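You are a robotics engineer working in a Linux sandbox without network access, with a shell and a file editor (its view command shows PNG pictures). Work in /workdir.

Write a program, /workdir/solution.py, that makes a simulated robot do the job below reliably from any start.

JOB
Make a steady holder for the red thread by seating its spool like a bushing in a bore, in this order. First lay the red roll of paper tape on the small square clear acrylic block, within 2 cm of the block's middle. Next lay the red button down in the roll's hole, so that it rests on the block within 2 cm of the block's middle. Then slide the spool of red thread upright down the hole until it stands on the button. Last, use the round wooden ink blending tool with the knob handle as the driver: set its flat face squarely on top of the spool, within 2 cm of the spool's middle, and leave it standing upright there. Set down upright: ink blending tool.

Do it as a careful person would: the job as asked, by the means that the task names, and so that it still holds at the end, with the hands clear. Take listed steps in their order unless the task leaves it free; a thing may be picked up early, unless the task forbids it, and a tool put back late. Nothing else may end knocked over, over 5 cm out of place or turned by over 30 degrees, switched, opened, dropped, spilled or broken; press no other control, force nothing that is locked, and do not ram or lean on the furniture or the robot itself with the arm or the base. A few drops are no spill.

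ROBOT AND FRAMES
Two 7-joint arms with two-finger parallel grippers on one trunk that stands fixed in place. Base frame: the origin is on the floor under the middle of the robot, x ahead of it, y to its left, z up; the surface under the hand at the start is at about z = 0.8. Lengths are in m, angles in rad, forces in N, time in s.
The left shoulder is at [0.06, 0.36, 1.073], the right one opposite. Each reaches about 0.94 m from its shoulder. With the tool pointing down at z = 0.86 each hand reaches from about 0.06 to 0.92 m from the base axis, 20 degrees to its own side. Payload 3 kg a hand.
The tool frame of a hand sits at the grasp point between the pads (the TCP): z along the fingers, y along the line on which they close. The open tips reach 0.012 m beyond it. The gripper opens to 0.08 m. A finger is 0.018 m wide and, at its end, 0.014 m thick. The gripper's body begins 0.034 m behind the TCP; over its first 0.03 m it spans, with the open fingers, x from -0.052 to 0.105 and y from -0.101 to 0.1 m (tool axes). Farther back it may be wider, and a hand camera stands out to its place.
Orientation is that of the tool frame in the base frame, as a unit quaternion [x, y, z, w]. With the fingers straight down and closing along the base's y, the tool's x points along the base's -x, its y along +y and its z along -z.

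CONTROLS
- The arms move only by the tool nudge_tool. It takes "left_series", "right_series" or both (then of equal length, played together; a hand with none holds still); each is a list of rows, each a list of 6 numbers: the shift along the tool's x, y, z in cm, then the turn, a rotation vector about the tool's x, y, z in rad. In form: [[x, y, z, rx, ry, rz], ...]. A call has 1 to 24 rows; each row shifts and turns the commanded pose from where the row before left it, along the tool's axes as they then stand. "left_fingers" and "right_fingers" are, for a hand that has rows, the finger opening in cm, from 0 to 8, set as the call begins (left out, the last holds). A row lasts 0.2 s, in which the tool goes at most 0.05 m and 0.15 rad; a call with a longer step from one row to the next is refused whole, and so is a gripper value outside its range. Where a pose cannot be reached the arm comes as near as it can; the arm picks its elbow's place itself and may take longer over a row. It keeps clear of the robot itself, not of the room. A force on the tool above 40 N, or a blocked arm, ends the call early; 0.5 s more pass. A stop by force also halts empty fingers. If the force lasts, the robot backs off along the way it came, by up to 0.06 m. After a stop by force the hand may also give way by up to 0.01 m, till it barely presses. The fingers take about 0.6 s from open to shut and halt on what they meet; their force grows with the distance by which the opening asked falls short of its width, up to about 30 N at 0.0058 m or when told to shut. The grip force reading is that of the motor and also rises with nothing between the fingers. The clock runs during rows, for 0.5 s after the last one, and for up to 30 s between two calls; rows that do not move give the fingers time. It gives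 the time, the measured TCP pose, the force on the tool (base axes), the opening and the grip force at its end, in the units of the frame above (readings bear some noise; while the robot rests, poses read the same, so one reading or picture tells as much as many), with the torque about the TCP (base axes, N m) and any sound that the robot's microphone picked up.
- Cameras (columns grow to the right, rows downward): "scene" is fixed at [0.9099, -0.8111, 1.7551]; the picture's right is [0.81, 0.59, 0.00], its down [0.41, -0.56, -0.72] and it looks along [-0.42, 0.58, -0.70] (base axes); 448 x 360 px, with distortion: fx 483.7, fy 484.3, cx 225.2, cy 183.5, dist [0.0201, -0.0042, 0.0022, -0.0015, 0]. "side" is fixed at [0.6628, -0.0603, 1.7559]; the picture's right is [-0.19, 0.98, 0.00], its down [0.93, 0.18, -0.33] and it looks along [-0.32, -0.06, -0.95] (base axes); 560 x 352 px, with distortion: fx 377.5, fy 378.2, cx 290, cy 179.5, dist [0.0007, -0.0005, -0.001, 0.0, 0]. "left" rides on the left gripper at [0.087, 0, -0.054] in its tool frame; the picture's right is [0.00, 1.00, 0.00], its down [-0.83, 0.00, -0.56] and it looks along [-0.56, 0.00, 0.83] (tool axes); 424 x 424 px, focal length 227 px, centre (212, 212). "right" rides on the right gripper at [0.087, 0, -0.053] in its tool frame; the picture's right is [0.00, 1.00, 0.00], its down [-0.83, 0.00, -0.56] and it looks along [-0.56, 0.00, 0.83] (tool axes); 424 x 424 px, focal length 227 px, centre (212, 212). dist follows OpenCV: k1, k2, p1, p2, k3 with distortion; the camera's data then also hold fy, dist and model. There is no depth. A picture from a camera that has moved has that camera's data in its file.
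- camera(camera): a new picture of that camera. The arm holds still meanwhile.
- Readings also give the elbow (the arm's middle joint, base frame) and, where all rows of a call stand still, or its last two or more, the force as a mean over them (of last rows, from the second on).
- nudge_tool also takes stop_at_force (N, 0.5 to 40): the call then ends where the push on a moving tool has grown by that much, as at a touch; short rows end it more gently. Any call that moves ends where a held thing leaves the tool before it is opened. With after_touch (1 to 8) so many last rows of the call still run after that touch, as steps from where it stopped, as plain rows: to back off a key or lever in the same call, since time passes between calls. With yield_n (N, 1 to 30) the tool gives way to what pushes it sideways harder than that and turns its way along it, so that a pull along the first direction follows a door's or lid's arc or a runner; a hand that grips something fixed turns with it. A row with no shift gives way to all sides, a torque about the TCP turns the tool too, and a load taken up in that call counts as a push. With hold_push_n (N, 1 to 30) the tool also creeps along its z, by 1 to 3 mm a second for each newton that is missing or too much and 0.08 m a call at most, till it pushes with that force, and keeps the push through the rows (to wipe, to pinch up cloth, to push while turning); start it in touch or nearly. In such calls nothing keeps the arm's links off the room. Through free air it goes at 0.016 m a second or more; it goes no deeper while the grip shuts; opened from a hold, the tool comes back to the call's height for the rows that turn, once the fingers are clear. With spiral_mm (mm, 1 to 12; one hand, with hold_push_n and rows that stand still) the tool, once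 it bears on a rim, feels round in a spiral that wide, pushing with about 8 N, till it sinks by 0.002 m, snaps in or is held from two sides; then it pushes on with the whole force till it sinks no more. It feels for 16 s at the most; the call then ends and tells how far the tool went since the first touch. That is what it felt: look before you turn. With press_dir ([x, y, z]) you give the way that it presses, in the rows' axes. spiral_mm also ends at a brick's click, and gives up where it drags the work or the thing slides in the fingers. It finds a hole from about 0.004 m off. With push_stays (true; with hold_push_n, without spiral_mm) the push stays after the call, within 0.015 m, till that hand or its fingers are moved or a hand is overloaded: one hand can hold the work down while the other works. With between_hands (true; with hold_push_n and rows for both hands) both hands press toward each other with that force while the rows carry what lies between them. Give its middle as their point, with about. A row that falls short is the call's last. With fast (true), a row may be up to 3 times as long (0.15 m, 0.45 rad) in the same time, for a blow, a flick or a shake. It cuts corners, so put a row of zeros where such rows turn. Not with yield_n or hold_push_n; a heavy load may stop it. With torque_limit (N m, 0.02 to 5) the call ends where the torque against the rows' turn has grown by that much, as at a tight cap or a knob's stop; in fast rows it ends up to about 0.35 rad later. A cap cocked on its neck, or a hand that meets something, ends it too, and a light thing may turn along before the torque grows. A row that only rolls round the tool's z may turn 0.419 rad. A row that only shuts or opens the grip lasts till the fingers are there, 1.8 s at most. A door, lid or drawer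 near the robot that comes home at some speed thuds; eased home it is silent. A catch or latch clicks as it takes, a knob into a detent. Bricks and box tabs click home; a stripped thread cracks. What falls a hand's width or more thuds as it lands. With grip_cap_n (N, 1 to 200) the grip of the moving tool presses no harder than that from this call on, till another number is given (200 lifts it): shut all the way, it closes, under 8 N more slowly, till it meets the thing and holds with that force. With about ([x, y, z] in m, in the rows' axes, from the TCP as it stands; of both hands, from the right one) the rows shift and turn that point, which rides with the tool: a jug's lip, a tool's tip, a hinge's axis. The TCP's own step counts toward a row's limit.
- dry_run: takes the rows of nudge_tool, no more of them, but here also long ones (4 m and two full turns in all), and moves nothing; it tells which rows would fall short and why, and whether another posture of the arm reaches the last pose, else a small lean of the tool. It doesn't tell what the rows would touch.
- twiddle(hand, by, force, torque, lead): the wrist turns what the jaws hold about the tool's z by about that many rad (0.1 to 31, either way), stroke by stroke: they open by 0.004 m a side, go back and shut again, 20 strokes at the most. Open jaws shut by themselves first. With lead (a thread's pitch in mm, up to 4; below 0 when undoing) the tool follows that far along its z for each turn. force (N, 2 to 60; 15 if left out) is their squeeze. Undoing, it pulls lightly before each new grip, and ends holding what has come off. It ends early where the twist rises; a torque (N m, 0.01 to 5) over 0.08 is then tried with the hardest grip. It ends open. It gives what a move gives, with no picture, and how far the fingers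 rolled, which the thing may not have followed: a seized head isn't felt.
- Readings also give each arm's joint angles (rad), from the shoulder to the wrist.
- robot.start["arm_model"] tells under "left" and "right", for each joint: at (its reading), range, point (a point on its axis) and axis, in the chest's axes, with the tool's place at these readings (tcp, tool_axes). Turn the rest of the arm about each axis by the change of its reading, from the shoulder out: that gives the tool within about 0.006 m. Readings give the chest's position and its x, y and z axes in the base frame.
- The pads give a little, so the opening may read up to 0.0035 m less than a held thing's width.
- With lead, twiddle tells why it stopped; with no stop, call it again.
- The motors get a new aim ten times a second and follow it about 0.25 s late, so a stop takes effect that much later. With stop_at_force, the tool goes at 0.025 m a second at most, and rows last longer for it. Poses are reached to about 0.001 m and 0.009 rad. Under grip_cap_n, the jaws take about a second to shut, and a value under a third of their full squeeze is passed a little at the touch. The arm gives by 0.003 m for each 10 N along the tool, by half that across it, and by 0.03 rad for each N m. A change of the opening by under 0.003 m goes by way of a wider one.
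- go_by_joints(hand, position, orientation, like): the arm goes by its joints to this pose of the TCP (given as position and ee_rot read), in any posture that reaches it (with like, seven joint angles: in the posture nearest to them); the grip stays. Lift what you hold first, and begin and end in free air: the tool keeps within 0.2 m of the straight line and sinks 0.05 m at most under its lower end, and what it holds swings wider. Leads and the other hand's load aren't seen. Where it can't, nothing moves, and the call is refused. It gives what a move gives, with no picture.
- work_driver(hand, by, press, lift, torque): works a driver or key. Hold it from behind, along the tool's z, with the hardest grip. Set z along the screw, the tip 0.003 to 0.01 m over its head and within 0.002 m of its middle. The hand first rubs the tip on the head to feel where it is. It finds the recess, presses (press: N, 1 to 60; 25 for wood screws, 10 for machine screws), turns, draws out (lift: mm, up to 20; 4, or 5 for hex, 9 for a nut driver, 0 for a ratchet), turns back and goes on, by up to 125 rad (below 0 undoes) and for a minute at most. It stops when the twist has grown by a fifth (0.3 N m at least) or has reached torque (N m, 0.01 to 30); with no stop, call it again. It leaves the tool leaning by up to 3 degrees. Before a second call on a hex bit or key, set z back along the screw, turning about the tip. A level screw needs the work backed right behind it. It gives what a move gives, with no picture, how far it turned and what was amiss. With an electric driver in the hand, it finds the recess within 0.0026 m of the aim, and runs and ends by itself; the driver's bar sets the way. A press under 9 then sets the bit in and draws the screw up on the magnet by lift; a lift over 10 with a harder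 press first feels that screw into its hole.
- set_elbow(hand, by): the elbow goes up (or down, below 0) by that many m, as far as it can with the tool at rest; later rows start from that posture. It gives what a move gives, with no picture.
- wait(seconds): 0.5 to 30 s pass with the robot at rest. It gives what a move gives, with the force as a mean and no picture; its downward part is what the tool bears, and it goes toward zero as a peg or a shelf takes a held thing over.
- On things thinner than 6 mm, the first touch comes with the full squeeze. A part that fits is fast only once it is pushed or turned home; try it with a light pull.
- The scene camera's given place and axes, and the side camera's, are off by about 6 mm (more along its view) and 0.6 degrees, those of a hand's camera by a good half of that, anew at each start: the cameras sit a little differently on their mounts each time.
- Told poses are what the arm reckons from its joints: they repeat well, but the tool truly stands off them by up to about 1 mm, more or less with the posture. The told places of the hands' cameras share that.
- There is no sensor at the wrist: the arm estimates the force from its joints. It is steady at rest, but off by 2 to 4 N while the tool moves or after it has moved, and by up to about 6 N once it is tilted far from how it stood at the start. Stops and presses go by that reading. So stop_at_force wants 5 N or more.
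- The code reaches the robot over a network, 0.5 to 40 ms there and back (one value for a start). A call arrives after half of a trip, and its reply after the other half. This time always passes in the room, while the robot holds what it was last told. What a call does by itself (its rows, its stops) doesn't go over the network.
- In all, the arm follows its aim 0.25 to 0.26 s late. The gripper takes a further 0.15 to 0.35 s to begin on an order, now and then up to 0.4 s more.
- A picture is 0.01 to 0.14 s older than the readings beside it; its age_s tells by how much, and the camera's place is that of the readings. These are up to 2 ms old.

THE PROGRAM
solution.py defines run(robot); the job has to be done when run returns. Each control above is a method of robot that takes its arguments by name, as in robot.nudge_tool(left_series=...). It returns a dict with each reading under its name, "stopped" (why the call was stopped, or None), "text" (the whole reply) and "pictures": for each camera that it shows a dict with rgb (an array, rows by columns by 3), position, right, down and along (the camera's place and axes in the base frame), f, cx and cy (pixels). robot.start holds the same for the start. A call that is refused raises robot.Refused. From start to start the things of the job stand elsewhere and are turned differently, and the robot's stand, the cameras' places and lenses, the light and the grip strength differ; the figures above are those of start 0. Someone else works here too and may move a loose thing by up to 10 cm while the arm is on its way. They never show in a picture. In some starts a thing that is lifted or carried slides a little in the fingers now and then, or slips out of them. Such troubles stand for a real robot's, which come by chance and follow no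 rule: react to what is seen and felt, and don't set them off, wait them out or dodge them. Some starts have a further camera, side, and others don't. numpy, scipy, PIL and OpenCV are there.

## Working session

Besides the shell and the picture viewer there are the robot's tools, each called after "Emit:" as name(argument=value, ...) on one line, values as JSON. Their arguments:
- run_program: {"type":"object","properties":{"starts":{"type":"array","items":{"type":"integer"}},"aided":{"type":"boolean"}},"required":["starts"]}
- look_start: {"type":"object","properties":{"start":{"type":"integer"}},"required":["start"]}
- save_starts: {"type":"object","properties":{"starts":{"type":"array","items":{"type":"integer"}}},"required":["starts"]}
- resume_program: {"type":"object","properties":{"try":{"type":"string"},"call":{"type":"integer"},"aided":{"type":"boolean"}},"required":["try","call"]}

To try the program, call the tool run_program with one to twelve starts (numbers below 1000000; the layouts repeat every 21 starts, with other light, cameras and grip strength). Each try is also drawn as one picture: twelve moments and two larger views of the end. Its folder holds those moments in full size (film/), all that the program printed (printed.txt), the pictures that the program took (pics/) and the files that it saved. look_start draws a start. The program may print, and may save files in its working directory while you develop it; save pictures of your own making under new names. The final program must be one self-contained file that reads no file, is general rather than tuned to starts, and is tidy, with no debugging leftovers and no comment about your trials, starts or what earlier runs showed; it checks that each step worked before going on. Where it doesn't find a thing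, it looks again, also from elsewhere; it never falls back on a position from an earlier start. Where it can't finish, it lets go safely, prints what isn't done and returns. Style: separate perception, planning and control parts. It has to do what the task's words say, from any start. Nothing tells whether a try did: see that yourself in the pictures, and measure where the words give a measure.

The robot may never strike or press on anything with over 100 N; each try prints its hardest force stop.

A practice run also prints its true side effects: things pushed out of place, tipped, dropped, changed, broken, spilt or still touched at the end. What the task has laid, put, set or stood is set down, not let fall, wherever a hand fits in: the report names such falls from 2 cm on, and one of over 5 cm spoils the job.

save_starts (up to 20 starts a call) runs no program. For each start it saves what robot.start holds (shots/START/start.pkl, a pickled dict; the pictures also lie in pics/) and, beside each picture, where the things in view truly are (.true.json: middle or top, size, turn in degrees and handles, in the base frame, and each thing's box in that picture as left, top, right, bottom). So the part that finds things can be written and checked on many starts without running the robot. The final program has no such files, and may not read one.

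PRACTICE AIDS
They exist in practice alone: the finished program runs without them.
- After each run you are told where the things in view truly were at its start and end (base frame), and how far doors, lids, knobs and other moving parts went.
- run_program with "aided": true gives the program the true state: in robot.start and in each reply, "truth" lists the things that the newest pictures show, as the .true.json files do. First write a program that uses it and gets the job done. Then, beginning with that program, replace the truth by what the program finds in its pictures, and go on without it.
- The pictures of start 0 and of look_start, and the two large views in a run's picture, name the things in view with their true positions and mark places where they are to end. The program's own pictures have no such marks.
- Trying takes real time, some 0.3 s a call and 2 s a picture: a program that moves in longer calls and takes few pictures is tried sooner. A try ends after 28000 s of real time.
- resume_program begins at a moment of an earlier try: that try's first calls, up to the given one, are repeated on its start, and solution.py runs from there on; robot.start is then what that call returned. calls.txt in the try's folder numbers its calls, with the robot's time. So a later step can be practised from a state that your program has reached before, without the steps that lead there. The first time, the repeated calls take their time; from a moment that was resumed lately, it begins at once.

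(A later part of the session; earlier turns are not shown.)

```bash
cd /workdir; ls; ls runs | tail -5; wc -l src/*; cat dev/build.sh; cat dev/brief.sh; cat dev/short.sh
```

```text
__pycache__
dev
pics
runs
shots
solution.py
src
start0
042_start106
042_start109
042_start110
042_start111
042_start112
   45 src/00_head.py
  148 src/10_things.py
  478 src/20_perception.py
  317 src/30_planning.py
  150 src/40_control.py
  304 src/50_bench.py
  222 src/60_job.py
  101 src/90_debug.py
 1765 total
#!/bin/bash
cd /workdir/src
if [ "$1" = final ]; then cat [0-8]*.py > ../solution.py; else cat [0-9]*.py $1 > ../solution.py; fi
python3 -m py_compile ../solution.py && wc -l ../solution.py
#!/bin/bash
# brief.sh run [from pattern] [n]
grep -v '^    [0-9]' /workdir/runs/$1/debug.txt | grep -v -E '> (whereabouts|fetch|measure|bring|let_go|release|search_blocks|camcal|calibrate|survey|inspect|leads_in|lose|recover|put_back|plan_transfer|rank_blocks)' | cut -c1-170 | awk -v p="${2:-.}" '$0~p{f=1} f' | head -${3:-60}
#!/bin/bash
for d in /workdir/runs/$1_*; do echo "$(basename $d): $(grep -v '^cpu' $d/printed.txt | cut -c1-70 | uniq -c | tr -s ' ' | tr '\n' ';')"; done
```

```bash
cd /workdir; cat src/00_head.py src/10_things.py src/30_planning.py
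```

```text
"""Build a thread holder: tape roll on the acrylic block, button in its hole, spool, blending tool.

Parts: the things (known shapes), perception (pictures to places), planning (places to hand poses),
control (hand poses to robot calls) and the job (the steps, their checks and their retries).
Lengths are in m, angles in rad and forces in N, all in the base frame unless said otherwise.
"""
from contextlib import suppress
from dataclasses import dataclass, field, replace
from functools import cached_property
from itertools import chain, product

import cv2
import numpy as np
from scipy.optimize import least_squares
from scipy.spatial.transform import Rotation

MM = 0.001
AXES = np.eye(3)
UP = AXES[2]
TABLE_Z = 0.8
WORK_AREA = ((0.15, 1.0), (-0.6, 0.6))  # x and y limits within which things are looked for


class Trouble(Exception):
    """A step cannot be finished."""


class OutOfReach(Trouble):
    """An arm has come only near to where it was to go."""


class Slipped(Trouble):
    """A load has left the fingers; body is where it would have been had it stayed."""

    def __init__(self, body):
        super().__init__(f"the {body.shape.name} slipped out of the fingers")
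        self.body = body


class Misplaced(Trouble):
    """A thing is not where its step was to leave it."""

    def __init__(self, shape, complaint):
        super().__init__(f"the {shape.name} {complaint}")
        self.shape = shape


# =====================================================================================
# The things
# =====================================================================================

# Colours as (green / red, blue / red, brightness against the table).
TABLE = (0.87, 0.70, 1.0)
TAPE = (0.41, 0.44, 1.05)
TAPE_SIDE = (0.48, 0.45, 0.62)
CARDBOARD = (0.76, 0.58, 0.8)
HOLLOW = (0.84, 0.68, 0.48)
RED = (0.33, 0.28, 0.8)
WHITE = (0.99, 0.99, 1.3)
WOOD = (0.80, 0.57, 1.0)
FOAM = (0.91, 0.81, 0.6)


@dataclass(frozen=True)
class Shape:
    """A solid of revolution.

    The outline runs from the middle of the foot out, up and in to the middle of the top. Each
    entry is a point (radius, height) in mm and the colour of the band that leads to it.
    """
    name: str
    outline: tuple
    grip_height: float  # of the TCP over the foot
    grip_width: float   # what the gripper reads when it holds the thing there
    least_score: float  # a match below this is not the thing
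    droop: float = None  # of its axis when it lies on its side; None if it does not tip over

    @property
    def tall(self):
        return self.droop is not None

    @property
    def radius(self):
        return MM * max(radius for radius, _, _ in self.outline)

    @property
    def height(self):
        return MM * max(height for _, height, _ in self.outline)


ROLL = Shape("tape roll", (
    (0, 0, None), (13.4, 0, HOLLOW), (15.5, 0, CARDBOARD), (20.8, 0, TAPE), (20.8, 15, TAPE_SIDE),
    (15.5, 15, TAPE), (13.4, 15, CARDBOARD), (0, 15, HOLLOW)),
    grip_height=18 * MM, grip_width=40 * MM, least_score=0.72)
BUTTON = Shape("red button", (
    (0, 0, None), (10.2, 0, RED), (10.2, 3, RED), (0, 3, RED)),
    grip_height=13.8 * MM, grip_width=20.5 * MM, least_score=0.72)
SPOOL = Shape("thread spool", (
    (0, 0, None), (2.7, 0, HOLLOW), (13.8, 0, WHITE), (13.8, 4.3, WHITE), (12, 6.7, WHITE), (12, 35.9, RED),
    (13.8, 38.3, WHITE), (13.8, 42.6, WHITE), (2.7, 42.6, WHITE), (0, 42.6, HOLLOW)),
    grip_height=41 * MM, grip_width=27 * MM, least_score=0.72, droop=0.0)
TOOL = Shape("blending tool", (
    (0, 0, None), (15.8, 0, FOAM), (15.8, 9.4, FOAM), (15.5, 13.5, WOOD), (6, 16.5, WOOD), (5.2, 27, WOOD),
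    (7.6, 39.5, WOOD), (10.3, 50.5, WOOD), (8.5, 61.5, WOOD), (3, 65, WOOD), (0, 65, WOOD)),
    grip_height=54 * MM, grip_width=19 * MM, least_score=0.6, droop=0.15)

SHAPES = (ROLL, BUTTON, SPOOL, TOOL)  # as they are stacked
BLOCK_SIDE = 48 * MM
BLOCK_HEIGHT = 10 * MM
CIRCLE = np.array([(np.cos(angle), np.sin(angle)) for angle in np.radians(np.arange(0, 360, 9))])


@dataclass(frozen=True)
class Body:
    """A shape somewhere: the middle of its foot and the way from there to its top."""
    shape: Shape
    foot: np.ndarray
    axis: np.ndarray = field(default_factory=UP.copy)
    score: float = 0.0  # how well it matched the picture in which it was found

    def point(self, height):
        return self.foot + height * self.axis

    def ring(self, radius, height):
        """Points on a circle round the axis."""
        return self.point(height) + radius * CIRCLE @ self.across

    @property
    def across(self):
        """Two unit vectors square to the axis."""
        return np.linalg.svd(self.axis[None])[2][1:]

    @property
    def middle(self):
        return self.point(self.shape.height / 2)

    @property
    def top(self):
        return self.point(self.shape.height)

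    @property
    def tilt(self):
        """The rotation vector that takes the vertical to its axis."""
        sideways = np.cross(UP, self.axis)
        size = np.linalg.norm(sideways)
        return sideways * np.arctan2(size, self.axis[2]) / max(size, 1e-9)

    @property
    def slant(self):
        return float(np.linalg.norm(self.tilt))

    @property
    def lying(self):
        return self.slant > 0.8

    @property
    def ground(self):
        """The height of its lowest point."""
        spread = np.hypot(*self.axis[:2])
        return min(self.point(MM * height)[2] - MM * radius * spread for radius, height, _ in self.shape.outline)

    def moved(self, shift):
        return replace(self, foot=self.foot + shift)

    def turned(self, turn):
        """Turned round its middle by a rotation vector."""
        axis = Rotation.from_rotvec(turn).apply(self.axis)
        return replace(self, foot=self.middle - axis * self.shape.height / 2, axis=axis)


def resting(shape, lying):
    """The ways in which a shape may rest on the table, with its middle over the origin."""
    if not lying:
        return [Body(shape, TABLE_Z * UP)]
    if not shape.tall:
        return []
    body = Body(shape, np.zeros(3), np.array([np.cos(shape.droop), 0.0, -np.sin(shape.droop)]))
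    body = body.moved(at_height(-body.middle, TABLE_Z - body.ground))
    return [body.turned(angle * UP) for angle in np.radians(np.arange(0, 360 if shape.droop else 180, 30))]


def gap(a, b):
    """Level distance between two points."""
    return float(np.hypot(a[0] - b[0], a[1] - b[1]))


def level(angle):
    """The level unit vector of a compass angle."""
    return np.array([np.cos(angle), np.sin(angle), 0.0])


def at_height(point, z):
    return np.array([point[0], point[1], z])


# =====================================================================================
# Planning
# =====================================================================================

FINGERS_DOWN = Rotation.from_quat([0, 1, 0, 0])
WRIST_BEHIND_TCP = 0.207
WRIST_OFFSET = 0.088
WRIST_REACH = (0.235, 0.708)  # nearest and farthest from the shoulder, with a margin
TURN_RANGE = (-1.8, 3.35)     # that the last joint allows, counted from the arm's own direction
TURN_STEP = 0.13              # per row
FINGERTIP = 12.6 * MM         # beyond the TCP
FINGER_WIDTH = 18 * MM
FINGER_ROOM = 16 * MM         # opening beyond a thing's width when taking it or letting it go
LEANS = (0.0, 0.25, 0.42, 0.6)
LOOK_DISTANCE = 85 * MM       # from the TCP to the top of what is looked at
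CAMERA_PLACE = np.array([87, 0, -54]) * MM  # in the tool frame
UNDER_CAMERA = 82 * MM        # along the tool's x
CARRY_GAP = 30 * MM           # over the table and its low clutter; a load is kept low in case it slips
PASSING_GAP = 10 * MM         # from the things of the job


@dataclass(frozen=True)
class Pose:
    """A pose of the TCP.

    The camera looks along the compass angle heading, lean raises its side of the hand, and bank
    tips the hand sideways.
    """
    position: np.ndarray
    heading: float
    lean: float = 0.0
    bank: float = 0.0

    @property
    def axes(self):
        return (FINGERS_DOWN * Rotation.from_euler("ZYX", [-self.heading, self.lean, self.bank])).as_matrix()

    def facing(self, axes):
        """With other tool axes; the heading changes by less than half a turn."""
        back, lean, bank = (FINGERS_DOWN.inv() * Rotation.from_matrix(axes)).as_euler("ZYX")
        turn = (np.pi - back - self.heading) % (2 * np.pi) - np.pi
        return Pose(self.position, self.heading + turn, lean, bank)

    def turned(self, turn):
        return self.facing(Rotation.from_rotvec(turn).as_matrix() @ self.axes)

    def moved(self, shift):
        return replace(self, position=self.position + shift)

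    def at_least(self, z):
        return replace(self, position=at_height(self.position, max(z, self.position[2])))


@dataclass(frozen=True)
class Reach:
    """Where an arm can go. spin is the way, +1 or -1, in which its last joint turns farther."""
    shoulder: np.ndarray
    spin: float

    def bearing(self, point):
        return float(np.arctan2(point[1] - self.shoulder[1], point[0] - self.shoulder[0]))

    def heading(self, point, turn):
        return self.bearing(point) + self.spin * turn

    def headings(self, point):
        return self.heading(point, np.radians(np.arange(-90, 181, 15)))

    def stretch(self, pose):
        """The distance from the shoulder to the wrist."""
        along = pose.axes[:, 2]
        flange = pose.position - WRIST_BEHIND_TCP * along - self.shoulder
        outward = flange - (flange @ along) * along
        return float(np.linalg.norm(flange - WRIST_OFFSET * outward / np.linalg.norm(outward)))

    def margin(self, pose):
        """How far a pose lies within reach; below zero it does not."""
        if not TURN_RANGE[0] <= self.spin * (pose.heading - self.bearing(pose.position)) <= TURN_RANGE[1]:
            return -1.0
        return min(self.stretch(pose) - WRIST_REACH[0], WRIST_REACH[1] - self.stretch(pose))

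    def path(self, start, goal, step):
        """Poses from start to goal that swing round the shoulder and keep within the arm's length."""
        first, last = (np.array([gap(pose.position, self.shoulder), self.bearing(pose.position), pose.position[2],
                                 pose.heading, pose.lean, pose.bank]) for pose in (start, goal))
        longest = max(WRIST_REACH[1], self.stretch(start), self.stretch(goal))

        def between(radius, bearing, z, *angles):
            pose = Pose(at_height(self.shoulder + radius * level(bearing), z), *angles)
            return pose.moved(-level(bearing) * max(0.0, self.stretch(pose) - longest))

        count = int(max(1, np.ceil(np.linalg.norm(goal.position - start.position) / step),
                        np.ceil(np.linalg.norm((last - first)[3:]) / TURN_STEP)))
        while True:
            poses = [between(*values) for values in np.linspace(first, last, count + 1)]
            if np.linalg.norm(np.diff([pose.position for pose in poses], axis=0), axis=1).max() < 1.05 * step:
                return poses[1:]
            count += 1


def vantage(point, heading, lean=0.0, ahead=0.0, distance=LOOK_DISTANCE):
    """The pose from which a point lies at (ahead, 0, distance) in the tool frame."""
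    pose = Pose(point, heading, lean)
    return pose.moved(-pose.axes @ np.array([ahead, 0.0, distance]))


def vantages(reach, point, heading, lean, ahead, distance, lowest):
    """The reachable vantages on a point, from the given heading and all others."""
    poses = (vantage(point, option, lean, ahead, distance).at_least(lowest)
             for option in [heading, *reach.headings(point)])
    return [pose for pose in poses if reach.margin(pose) > 0]


def survey_vantages(reach, point, heading, lowest, distance=LOOK_DISTANCE):
    """Up to three reachable poses that show a point aslant and from well apart, the handiest first."""
    options = []
    for lean, ahead in product((0.0, -0.3, 0.4), (0.0, -50 * MM, -90 * MM, UNDER_CAMERA)):
        for pose in vantages(reach, point, heading, lean, ahead, distance + max(0.0, -ahead) / 2, lowest):
            ray = pose.position + pose.axes @ CAMERA_PLACE - point
            ray /= np.linalg.norm(ray)
            too_steep = max(0.0, 0.4 - np.arccos(ray[2]))
            cost = 0.3 * abs(pose.heading - heading) + 3 * abs(lean) + 15 * abs(ahead) + 10 * too_steep
            options.append((cost, pose, ray))
    poses = []
    while options and len(poses) < 3:
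        _, pose, taken = min(options, key=lambda option: option[0])
        poses.append(pose)
        apart = [np.arccos(min(1.0, ray @ taken)) for _, _, ray in options]
        options = [(cost + 8 * max(0.0, 0.72 - angle), pose, ray)
                   for (cost, pose, ray), angle in zip(options, apart) if angle > 0.45]
    return poses


def overhead_vantage(reach, point, heading, lowest):
    """A reachable pose with the camera straight over a point."""
    for lean in LEANS:
        poses = vantages(reach, point, heading, lean, CAMERA_PLACE[0] - 0.14 * np.tan(lean), LOOK_DISTANCE, lowest)
        if poses:
            return min(poses, key=lambda pose: abs(pose.heading - heading))
    raise Trouble(f"no camera can be brought over {point.round(3)}")


def aiming_vantages(reach, point, place, load, obstacles):
    """Poses beside a point from which it shows past a load: a low one, then higher ones."""
    poses = []
    for higher in (0.0, 35 * MM, 70 * MM):
        options = [lowest_pass(replace(place, position=point + aside * level(place.heading)), load, obstacles)
                   .moved(higher * UP) for aside in (60 * MM, 45 * MM, 25 * MM, 0.0)]
        poses += [pose for pose in options if reach.margin(pose) > 0][:1]
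    return poses


def calibration_tour(reach, body, lowest):
    """Reachable poses that show a thing from many sides and in many parts of the picture."""
    tour = [vantage(body.top, reach.heading(body.foot, turn), 0.0, ahead, LOOK_DISTANCE + higher).at_least(lowest)
            for turn, ahead, higher in ((3.0, -0.05, 0), (2.2, 0.07, 0), (1.5, 0, 0.05), (0.6, 0.07, 0),
                                        (-0.4, -0.06, 0), (-1.5, 0, 0))]
    return [pose for pose in tour if reach.margin(pose) > 0]


def tip_depth(lean):
    """How far the fingertips' lowest edge is under the TCP."""
    return FINGERTIP * np.cos(lean) + FINGER_WIDTH / 2 * abs(np.sin(lean))


def grip_pose(body, heading, lean):
    """The pose in which a standing thing is gripped; the fingertips end as low at any lean."""
    return Pose(body.point(body.shape.grip_height + tip_depth(lean) - FINGERTIP), heading, lean).turned(body.tilt)


def squared(pose, load):
    """The pose turned so that a load, given in the tool frame, stands upright."""
    return pose.turned(-replace(load, axis=pose.axes @ load.axis).tilt)


def hand_points(pose, opening, load=None):
    """Points on the fingers, under the palm and round the foot of a load (given in the tool frame)."""
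    points = [(x, side * (opening / 2 + out), z) for side in (-1, 1) for x in (-9 * MM, 0, 9 * MM)
              for z, widest in ((FINGERTIP, 14 * MM), (0, 17 * MM), (-17 * MM, 28 * MM))
              for out in np.linspace(0, widest, 4)]
    points += product(np.linspace(-0.052, 0.105, 17), np.linspace(-0.1, 0.1, 21), [-34 * MM])
    if load is not None:
        points += list(load.ring(load.shape.radius, 0.0))
    return pose.position + np.array(points) @ pose.axes.T


def clearance(points, obstacles):
    """The least distance from points, come down from above, to the given bodies."""
    least = 1.0
    for body in obstacles:
        spread = np.hypot(*body.axis[:2])
        for radius, height, _ in body.shape.outline:
            centre = body.point(MM * height)
            beside = np.hypot(*(points - centre)[:, :2].T) - MM * radius
            above = points[:, 2] - centre[2] - MM * radius * spread
            least = min(least, np.maximum(beside, above).min())
    return float(least)


def lowest_pass(pose, load, obstacles):
    """The pose at the least height at which the hand and its load are clear of everything."""
    points = hand_points(pose, load.shape.grip_width, load)
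    rise = TABLE_Z + CARRY_GAP - points[:, 2].min()
    while clearance(points + rise * UP, obstacles) < PASSING_GAP:
        rise += 3 * MM
    return pose.moved(rise * UP)


def carry_route(reach, start, goal, load, obstacles):
    """Waypoints that keep a load low and lift it over what is in the way."""
    poses = [lowest_pass(pose, load, obstacles) for pose in [start, *reach.path(start, goal, 14 * MM)]]
    heights = [pose.position[2] for pose in poses]
    floor = min(start.position[2], goal.position[2])
    route = [pose.at_least(max(floor, *heights[max(0, index - 1):index + 2])) for index, pose in enumerate(poses)]
    return route + [goal]


def clutter_under(pose, opening, clutter):
    """The area in cm2 of unknown things at or just beside the places of the fingertips."""
    local = (clutter - pose.position) @ Pose(pose.position, pose.heading).axes
    under = (np.abs(local[:, 0]) < 13 * MM) & (np.abs(local[:, 1]) < opening / 2 + 19 * MM)
    return 0.04 * under.sum()


def best_grip(reach, body, lean, obstacles, clutter=None, near=None):
    """(cost, pose) of the best heading in which to hold a standing thing, or (inf, None)."""
    opening = body.shape.grip_width + FINGER_ROOM
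    best = (np.inf, None)
    for heading in reach.headings(body.foot):
        pose = grip_pose(body, heading, lean)
        margin = min(reach.margin(pose), reach.margin(pose.moved(0.08 * UP)))
        room = clearance(hand_points(pose, opening), obstacles) if margin > 0 else -1
        if room > 1 * MM:
            cost = (0.2 * abs(heading - (reach.bearing(body.foot) if near is None else near))
                    + max(0, 15 * MM - room) / (3 * MM) + max(0, 30 * MM - margin) / (30 * MM))
            if clutter is not None and body.shape.grip_height < 30 * MM:
                cost += clutter_under(pose, opening, clutter)
            best = min(best, (cost, pose), key=lambda option: option[0])
    return best


@dataclass(frozen=True)
class Transfer:
    """Which arm takes a thing in which pose, and in which pose it sets it down."""
    side: str
    pick: Pose
    place: Pose
    foot: np.ndarray  # where the thing is then to stand


def plan_transfer(reaches, body, foot, obstacles, favourite=None, clutter=None):
    """The easiest way to bring a standing thing's foot to a new place, or None."""
    plans = []
    for side, reach in reaches.items():
        for lean in LEANS:
            pick_lean = 0.0 if body.shape is BUTTON and lean < 0.5 else lean  # a button falls flat by itself
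            pick_cost, pick = best_grip(reach, body, pick_lean, obstacles, clutter)
            place_cost, place = best_grip(reach, Body(body.shape, foot), lean, obstacles,
                                          near=reach.heading(foot, np.pi / 2))
            if pick and place:
                cost = pick_cost + place_cost + 6 * lean + 0.3 * (side != favourite)
                plans.append((cost, Transfer(side, pick, place, foot)))
    return min(plans, key=lambda plan: plan[0], default=(0, None))[1]


def relay_spots(reaches, shape, foot, spots, obstacles):
    """The spots from which a thing can be brought on to foot."""
    return (spot for spot in spots if plan_transfer(reaches, Body(shape, spot), foot, obstacles))


def side_grips(reach, body, obstacles):
    """Reachable grips on a lying thing that have its top toward the camera, the most useful first."""
    ends = [body] if body.shape.droop else [body, body.turned(np.pi * UP)]
    for lean, lying, turns in product((-0.26, -0.1, 0.05), ends, (0, -1, 1)):
        heading = np.arctan2(-lying.axis[1], -lying.axis[0]) + 2 * np.pi * turns
        lowest = body.ground + tip_depth(lean) + 1.2 * MM
        pose = Pose(lying.point(body.shape.grip_height), heading, lean).at_least(lowest)
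        room = clearance(hand_points(pose, body.shape.grip_width + FINGER_ROOM), obstacles)
        if min(reach.margin(pose), reach.margin(pose.moved(0.08 * UP))) > 0 and room > 1 * MM:
            yield pose, lying


def plan_righting(reaches, body, spots, obstacles):
    """A transfer that tips a lying thing up onto one of the spots, and the body as it is taken."""
    lean = max(lean for lean in np.arange(0.8, 1.26, 0.05)
               if hand_points(Pose(body.shape.grip_height * UP, 0.0, lean), 0.0)[:, 2].min() > 10 * MM)
    plans = []
    for side, reach in reaches.items():
        for (pick, lying), spot, turn in product(list(side_grips(reach, body, obstacles))[:1], spots, (2.8, 2.4, 2.0)):
            place = Pose(spot + body.shape.grip_height * UP, reach.heading(spot, turn), lean)
            room = clearance(hand_points(place, body.shape.grip_width + FINGER_ROOM), obstacles)
            if min(reach.margin(place), reach.margin(place.moved(0.08 * UP))) > 0 and room > PASSING_GAP:
                plans.append((pick.lean, Transfer(side, pick, place, spot), lying))
    return min(plans, key=lambda plan: plan[0], default=(0, None, None))[1:]


def free_spots(home, taken):
    """Places on the table clear of the taken points: a thing's home, then places between the arms."""
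    spots = [np.array([x, y, TABLE_Z]) for x in (0.42, 0.48, 0.36) for y in (0.0, 0.08, -0.08, 0.16, -0.16)]
    return [spot for spot in [home, *spots] if spot is not None
            and all(gap(spot, point) > (40 * MM if spot is home else 70 * MM) for point in taken)]


def survey_stations(side, round_):
    """Poses from which one hand's camera sees its half of the table; each round differs."""
    sign = 1 if side == "left" else -1
    rounds = ([(x, 0.2, 1.08, 0.0) for x in (0.36, 0.52, 0.68)],
              [(0.40, 0.16, 1.03, -0.6), (0.42, 0.38, 1.03, 0.0), (0.62, 0.36, 1.03, 0.0), (0.66, 0.16, 1.03, -0.6)],
              [(0.36, 0.24, 1.14, 0.5), (0.55, 0.17, 1.14, -0.9), (0.72, 0.22, 1.14, 0.0)])
    return [Pose(np.array([x, sign * y, z]), sign * heading, 0.15) for x, y, z, heading in rounds[round_]]


def parking_pose(side):
    sign = 1 if side == "left" else -1
    return Pose(np.array([0.33, sign * 0.62, 1.12]), sign * 0.6)
```

```bash
cd /workdir; cat src/40_control.py src/50_bench.py
```

```text
# =====================================================================================
# Control
# =====================================================================================

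FAST_STEP = 45 * MM   # per row of 0.2 s
CARRY_STEP = 16 * MM
TOUCH_FORCE = 6.0
WIDE_OPEN = 80 * MM
MOST_ROWS = 24
DWELL_ROWS = 3     # for the arm to come to rest
SETTLE_GAIN = 0.7  # each stop scatters a little, so an error is not taken out in full


def row(start, end):
    """The step from one pose to the next as the robot takes it: in the tool's axes, in cm and rad."""
    turn = Rotation.from_matrix(start.axes.T @ end.axes).as_rotvec()
    return [*map(float, 100 * (end.position - start.position) @ start.axes), *map(float, turn)]


class Arm:
    """One arm with its gripper and camera. It keeps track of the pose that it was last told."""

    def __init__(self, robot, side):
        self.robot, self.side = robot, side
        self.readings = start = robot.start
        model = start["arm_model"][side]
        shoulder = np.array(start["chest position"]) + np.array(model["point"][1]) @ np.array(start["chest axes"])
        self.reach = Reach(shoulder, float(np.sign(np.dot(model["axis"][6], model["tool_axes"][2]))))
        self.aim = Pose(self.tcp, 0.0)
        self.adopt_pose()
        self.camera = Camera(start["pictures"][side], self.tcp, self.axes)
        self.load = None  # the held body, in the tool frame

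    @property
    def tcp(self):
        return np.array(self.readings[self.side + "_position"])

    @property
    def axes(self):
        return Rotation.from_quat(self.readings[self.side + "_ee_rot"]).as_matrix()

    @property
    def opening(self):
        return self.readings[self.side + "_width"]

    @property
    def carried(self):
        """The held body in the base frame, as a list of one or none."""
        if self.load is None:
            return []
        return [replace(self.load, foot=self.tcp + self.axes @ self.load.foot, axis=self.axes @ self.load.axis)]

    def take(self, body):
        self.load = replace(body, foot=(body.foot - self.tcp) @ self.axes, axis=body.axis @ self.axes)

    def adopt_pose(self):
        """Take the measured pose as the aim, as the robot does when it is stopped."""
        self.aim = replace(self.aim, position=self.tcp).facing(self.axes)

    def play(self, poses, opening=None, **options):
        """Go through the poses, one a row; gives the reason if the robot stopped early."""
        for first in range(0, len(poses), MOST_ROWS):
            part = poses[first:first + MOST_ROWS]
            orders = {self.side + "_series": [row(*pair) for pair in zip([self.aim, *part], part)]}
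            if opening is not None:
                orders[self.side + "_fingers"] = float(np.clip(100 * opening, 0, 8))
            try:
                self.readings = self.robot.nudge_tool(**orders, **options)
            except self.robot.Refused as refusal:
                raise Trouble(f"the robot refused a move ({refusal})") from refusal
            self.aim = part[-1]
            if self.readings["stopped"]:
                self.adopt_pose()
                return self.readings["stopped"]
        return None

    def move(self, *waypoints, opening=None):
        """Go through poses in free air."""
        goal = waypoints[-1]
        for _ in range(3):
            step = FAST_STEP if self.load is None else CARRY_STEP
            legs = zip([self.aim, *waypoints], waypoints)
            poses = [pose for start, end in legs for pose in self.reach.path(start, end, step)]
            stopped = self.play(poses + [goal] * DWELL_ROWS, opening)
            turn = Rotation.from_matrix(goal.axes.T @ self.axes).magnitude()
            if not stopped and np.linalg.norm(self.tcp - goal.position) < 4 * MM and turn < 0.025:
                return self.check_load()
            self.adopt_pose()
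            self.check_load()
            if stopped:
                raise Trouble(f"the {self.side} arm was stopped ({stopped})")
            waypoints = [goal]
        raise OutOfReach(f"the {self.side} arm cannot reach {goal.position.round(3)}")

    def travel(self, goal, height, opening=None):
        """Go to a pose by way of a safe height of the TCP."""
        if self.aim.position[2] < height - 2 * MM:
            self.move(self.aim.at_least(height))
        self.move(goal.at_least(height), opening=opening)
        if goal.position[2] < height:
            self.move(goal)

    def settle(self, position, local=np.zeros(3), within=0.4 * MM):
        """Take out the last level error of a point that is fixed in the tool frame."""
        for _ in range(4):
            error = at_height(position - self.tcp - self.axes @ local, 0.0)
            if np.linalg.norm(error) < within:
                break
            self.play([self.aim.moved(SETTLE_GAIN * error)] * (1 + DWELL_ROWS))

    def lower(self, height, beyond, step):
        """Go straight down to a height of the TCP and at most beyond it; True if a touch stopped the hand.

        The force reading is rough, so a touch that comes early counts only if it comes twice.
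        """
        while True:
            start, before = self.aim, self.tcp[2]
            goal = start.moved((height - beyond - before) * UP)
            stopped = self.play(self.reach.path(start, goal, step), stop_at_force=TOUCH_FORCE)
            if stopped and "on the row's line" in stopped:
                self.aim = replace(start, position=at_height(start.position, self.tcp[2]))
            self.check_load()
            if not stopped or self.tcp[2] < height + 1.5 * MM or self.tcp[2] > before - 1 * MM:
                return bool(stopped)

    def touch_down(self, height):
        """Lower the load till it stands, which it should with the TCP at about a height."""
        if not self.lower(height, beyond=20 * MM, step=1.2 * MM):
            raise Trouble(f"nothing was under the {self.load.shape.name}")

    def hop(self, shift):
        """Lift the load off what it stands on and set it down again a little aside."""
        height, lifted = self.tcp[2], self.aim.moved(2.5 * MM * UP)
        self.play([lifted] * 2 + [lifted.moved(shift)] * DWELL_ROWS)
        self.touch_down(height)

    def set_opening(self, opening):
        """Move the fingers; False if a force on the hand stopped them."""
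        return not self.play([self.aim], opening)

    def check_load(self):
        if self.load is not None and self.opening < self.load.shape.grip_width - 12 * MM:
            body, self.load = self.carried[0], None
            raise Slipped(body)

    def look(self):
        picture = self.robot.camera(camera=self.side)["pictures"][self.side]
        return View(np.asarray(picture["rgb"]), self.camera, self.tcp, self.axes, self.opening, self.carried)


# =====================================================================================
# Looking and handling
# =====================================================================================

SURVEY_ROUNDS = 3   # different ways of looking over the table
MOST_SURVEYS = 10
MOST_PICKS = 12
HEADROOM = 10 * MM  # between the empty hand and the tallest thing


class Bench:
    """The two arms and what is known of the things on the table."""

    def __init__(self, robot):
        self.arms = {side: Arm(robot, side) for side in ("left", "right")}
        self.reaches = {side: arm.reach for side, arm in self.arms.items()}
        self.busy = None    # the side of the arm that is over the table while the other is parked
        self.things = {}    # shape: body, as last seen
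        self.traces = {}    # shape: the point near which a thing went missing
        self.homes = {}     # shape: where a thing last stood on the table
        self.leads = {shape: [] for shape in SHAPES}  # further places where a thing may be
        self.touched = set()  # shapes that have been handled and so may have fallen
        self.block = None   # the middle of the block's top face
        self.block_leads = []
        self.surveys = 0

    def others(self, shape):
        return [body for body in self.things.values() if body.shape is not shape]

    def spots_for(self, shape):
        taken = [body.middle for body in self.others(shape)] + ([] if self.block is None else [self.block])
        return free_spots(self.homes.get(shape), taken)

    # ----- moving -----

    def safe_height(self, arm):
        """The height of the TCP at which the empty hand passes over everything."""
        tallest = max([TABLE_Z + TOOL.height] + [body.top[2] for body in self.things.values()])
        hang = max(tip_depth(0.6), arm.aim.position[2] - hand_points(arm.aim, 0.0)[:, 2].min())
        return tallest + hang + HEADROOM

    def go(self, arm, pose, opening=None):
        if arm.load is None:
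            arm.travel(pose, self.safe_height(arm), opening)
        else:
            arm.move(*carry_route(arm.reach, arm.aim, pose, arm.load, self.others(arm.load.shape)))

    def use(self, side):
        """An arm, with the other one out of its way."""
        if self.busy != side:
            for other in self.arms.values():
                if other.side != side:
                    self.go(other, parking_pose(other.side))
            self.busy = side
        return self.arms[side]

    def park(self):
        for arm in self.arms.values():
            self.go(arm, parking_pose(arm.side))

    def look_from(self, arm, pose):
        """A view from a pose, or from as near to it as the arm comes."""
        with suppress(OutOfReach):
            self.go(arm, pose, WIDE_OPEN)
        return arm.look()

    def arm_to_see(self, point, exactly=False):
        """The arm that best shows a point from several sides."""
        def merit(side):
            reach = self.reaches[side]
            count = len(survey_vantages(reach, point, reach.bearing(point), 0.0))
            return count > 1 and (self.arms[side].camera.calibrated or not exactly), side == self.busy, count
        return self.use(max(self.arms, key=merit))

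    def views_round(self, point):
        """Views of the table round a point, from different sides."""
        arm = self.arm_to_see(point)
        poses = survey_vantages(arm.reach, point, arm.reach.bearing(point), self.safe_height(arm), 0.14)
        return [self.look_from(arm, pose) for pose in poses]

    # ----- finding -----

    def survey(self, round_, shapes, block=False):
        """Look over the whole table with both hands and note where the things seem to be."""
        self.surveys += 1
        if self.surveys > MOST_SURVEYS:
            return
        views = []
        arms = sorted(self.arms.values(), key=lambda arm: arm.side != self.busy)
        self.busy = None
        for stations in zip(*(survey_stations(arm.side, round_) for arm in arms)):
            for arm, station in zip(arms, stations):
                self.go(arm, station, 0.0)
            views += [arm.look() for arm in arms]
        for shape in shapes:
            self.leads[shape] = self.leads_in(views, shape)[:3]
            self.follow_lead(shape)
        if block:
            self.block_leads = rank_blocks(views)[:4]

    def leads_in(self, views, shape):
        """Likely places of a thing, except where another thing was seen more surely."""
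        return [lead for lead in rank(views, shape, shape in self.touched)
                if not any(gap(lead.middle, other.middle) < 15 * MM and other.score > lead.score
                           for other in self.others(shape))]

    def follow_lead(self, shape):
        if self.leads[shape]:
            self.things[shape] = self.leads[shape].pop(0)

    def lose(self, body):
        """Note that a thing is not where it was thought to be."""
        self.things.pop(body.shape, None)
        self.traces[body.shape] = at_height(body.middle, TABLE_Z)

    def whereabouts(self, shape):
        """The likeliest place of a thing. One that is missing is sought near by, then everywhere."""
        if shape not in self.things and shape in self.traces:
            leads = self.leads_in(self.views_round(self.traces.pop(shape)), shape)
            self.leads[shape][:0] = [lead for lead in leads[:2] if lead.score > shape.least_score - 0.05]
        if shape not in self.things:
            self.follow_lead(shape)
        for round_ in range(SURVEY_ROUNDS):
            if shape not in self.things:
                self.survey(round_, [shape])
        if shape not in self.things:
            raise Trouble(f"the {shape.name} is nowhere to be seen")
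        return self.things[shape]

    def find_block(self):
        """Find the block and confirm it from close by."""
        if self.block is not None:
            self.block_leads.insert(0, Block(self.block, 1.0))
        for round_ in range(SURVEY_ROUNDS):
            if not self.block_leads:
                self.survey(round_, [], block=True)
            while self.block_leads:
                lead = self.block_leads.pop(0).middle
                sightings = [block for view in self.views_round(lead) for block in search_blocks(view, lead, 0.12)[:1]]
                best = max(sightings, key=lambda block: block.score, default=None)
                agreeing = [block.middle for block in sightings if gap(block.middle, best.middle) < 15 * MM]
                if len(agreeing) > 1 and best.score > 0.75:
                    self.block = np.mean(agreeing, axis=0) + UP * (BLOCK_HEIGHT / 2 + 2 * MM)
                    return self.block
        raise Trouble("the small acrylic block is nowhere to be seen")

    def calibrate(self, arm):
        """Find how an arm's camera sits on its mount by viewing one thing from all round."""
        tours = [(body, calibration_tour(arm.reach, body, self.safe_height(arm)))
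                 for body in self.things.values() if body.shape is not TOOL and not body.lying]
        body, tour = max(tours, key=lambda option: len(option[1]) - (option[0].shape is BUTTON), default=(None, []))
        if len(tour) < 4:
            raise Trouble(f"the {arm.side} camera has nothing to be calibrated on")
        views, others = [], self.others(body.shape)
        for pose in tour:
            views.append(self.look_from(arm, pose))
            seen = recognise(views[-1], body, others)
            if seen is None:
                return self.lose(body)
            if gap(seen.foot, body.foot) > 20 * MM:
                return self.note(seen)
        arm.camera.calibrated = all(arm.camera.calibrate([(view, fit(view, body, 14, others)) for view in views])
                                    for _ in range(2))
        if not arm.camera.calibrated:
            self.note(seen)

    def note(self, body):
        self.things[body.shape] = body

    def measure(self, arm, guess, heading=None):
        """A thing's exact place from two sides, and the views; None if it is not near the guess."""
        others = self.others(guess.shape)
        heading = arm.aim.heading if heading is None else heading
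        summit = at_height(guess.middle, max(guess.top[2], guess.middle[2]))
        views = []
        for pose in survey_vantages(arm.reach, summit, heading, self.safe_height(arm)):
            views.append(self.look_from(arm, pose))
            for earlier in views[:-1]:
                body = triangulate([earlier, views[-1]], guess, others)
                if body is not None:
                    self.note(body)
                    return body, [earlier, views[-1]]
        return None, views

    # ----- handling -----

    def plan(self, body, foot, sides, clutter=None):
        """The next transfer by one of the arms on a thing's way to a place, and the body as it is then taken.

        A lying thing is stood up first; one that no single arm can bring there goes by way of a free spot.
        """
        reaches = {side: self.reaches[side] for side in sides}
        others, spots = self.others(body.shape), self.spots_for(body.shape)
        if body.lying:
            return plan_righting(reaches, body, spots, others)
        goals = chain([foot], relay_spots(self.reaches, body.shape, foot, spots, others))
        plans = (plan_transfer(reaches, body, goal, others, self.busy, clutter) for goal in goals)
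        return next(filter(None, plans), None), body

    def fetch(self, shape, foot):
        """Pick a thing up to bring its foot to a place; gives the arm and the pose for that place."""
        measured, refuted = [], []  # places where it was seen from close by, and where it was not
        for _ in range(MOST_PICKS):
            guess = self.whereabouts(shape)
            plan = self.plan(guess, foot, self.arms)[0]
            if plan is None:
                self.things.pop(shape)
                continue
            arm = self.use(plan.side)
            if not arm.camera.calibrated:
                self.calibrate(arm)
                continue
            body, views = self.measure(arm, guess, plan.pick.heading)
            if body is None:
                self.lose(guess)
                if any(gap(guess.middle, point) < 20 * MM for point in refuted):
                    self.traces.pop(shape)
                refuted.append(guess.middle)
                continue
            if body.ground < TABLE_Z + 1.5 * MM:
                body = body.moved(UP * (TABLE_Z - body.ground))
            if not body.lying and body.ground < TABLE_Z + 6 * MM:
                self.homes[shape] = body.foot
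            plan, body = self.plan(body, foot, [arm.side], clutter_round(views[0], body))
            new_place = all(gap(body.foot, point) > 2 * MM for point in measured)
            measured.append(body.foot)
            if plan is not None and self.grasp(arm, body, plan.pick, watchful=new_place):
                if plan.foot is foot:
                    return arm, plan.place
                self.release(arm, self.set_down(arm, plan.place, plan.foot))
        raise Trouble(f"the {shape.name} could not be picked up")

    def grasp(self, arm, body, pose, watchful):
        """Close the fingers round a measured thing; False if that fails or, if watchful, it seems to have gone."""
        shape = body.shape
        summit = body.ground + (2 * shape.radius if body.lying else shape.height)
        self.go(arm, pose.at_least(summit + tip_depth(pose.lean) + 10 * MM), shape.grip_width + FINGER_ROOM)
        arm.settle(pose.position, within=0.6 * MM)
        still = fit(arm.look(), body, 4, self.others(shape))
        if watchful and (gap(still.foot, body.foot) > 3 * MM or still.score < 0.6 * shape.least_score):
            return False
        self.touched.add(shape)
        closed = self.reach_down(arm, pose, shape is BUTTON) and arm.set_opening(0.0)
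        if closed and abs(arm.opening - shape.grip_width) < 3 * MM:
            closing = arm.axes[:, 1]
            arm.take(body.moved(closing * ((arm.tcp - body.point(shape.grip_height)) @ closing)))
            self.things.pop(shape)
            return True
        self.let_go(arm, shape)
        return False

    def reach_down(self, arm, pose, to_ground):
        """Bring the open fingers down to a grip pose; False if they land on something before.

        For a flat thing the fingertips feel for the ground and then just clear it.
        """
        height = pose.position[2]
        if not arm.lower(height + 4 * MM, beyond=0.0, step=4 * MM):
            arm.settle(pose.position, within=0.6 * MM)
            if not to_ground:
                arm.lower(height, beyond=0.0, step=1 * MM)
            elif arm.lower(height, beyond=7 * MM, step=0.6 * MM):
                arm.play([arm.aim.moved(0.6 * MM * UP)] * (1 + DWELL_ROWS))
        return -3.5 * MM < arm.tcp[2] - height < 2 * MM

    def let_go(self, arm, shape):
        """Open the fingers and draw the hand straight up."""
        arm.load = None
        arm.set_opening(shape.grip_width + FINGER_ROOM)
        arm.move(arm.aim.at_least(self.safe_height(arm)))

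    def bring(self, arm, place, foot):
        """Move the load's foot exactly to a point, with the hand turned as in place."""
        self.go(arm, replace(place, position=foot - place.axes @ arm.load.foot))
        arm.settle(foot, arm.load.foot)

    def set_down(self, arm, place, foot, start=12 * MM):
        """Lower the load over a point, from start above it, till it touches; gives it as it then stands."""
        self.bring(arm, place, foot + start * UP)
        arm.touch_down(arm.tcp[2] - (arm.carried[0].foot - foot)[2])
        return Body(arm.load.shape, at_height(arm.carried[0].foot, foot[2]), score=1.0)

    def release(self, arm, body):
        self.note(body)
        self.let_go(arm, body.shape)

    def set_aside(self, shape):
        spot = self.spots_for(shape)[0]
        arm, place = self.fetch(shape, spot)
        self.release(arm, self.set_down(arm, place, spot))

    def put_back(self):
        """Set whatever is held down on a free spot."""
        for arm in self.arms.values():
            for body in arm.carried:
                arm.adopt_pose()
                for spot in self.spots_for(body.shape):
                    place = best_grip(arm.reach, Body(body.shape, spot), arm.aim.lean, self.others(body.shape),
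                                      near=arm.aim.heading)[1]
                    if place is not None:
                        self.release(arm, self.set_down(arm, place, spot))
                        break
```

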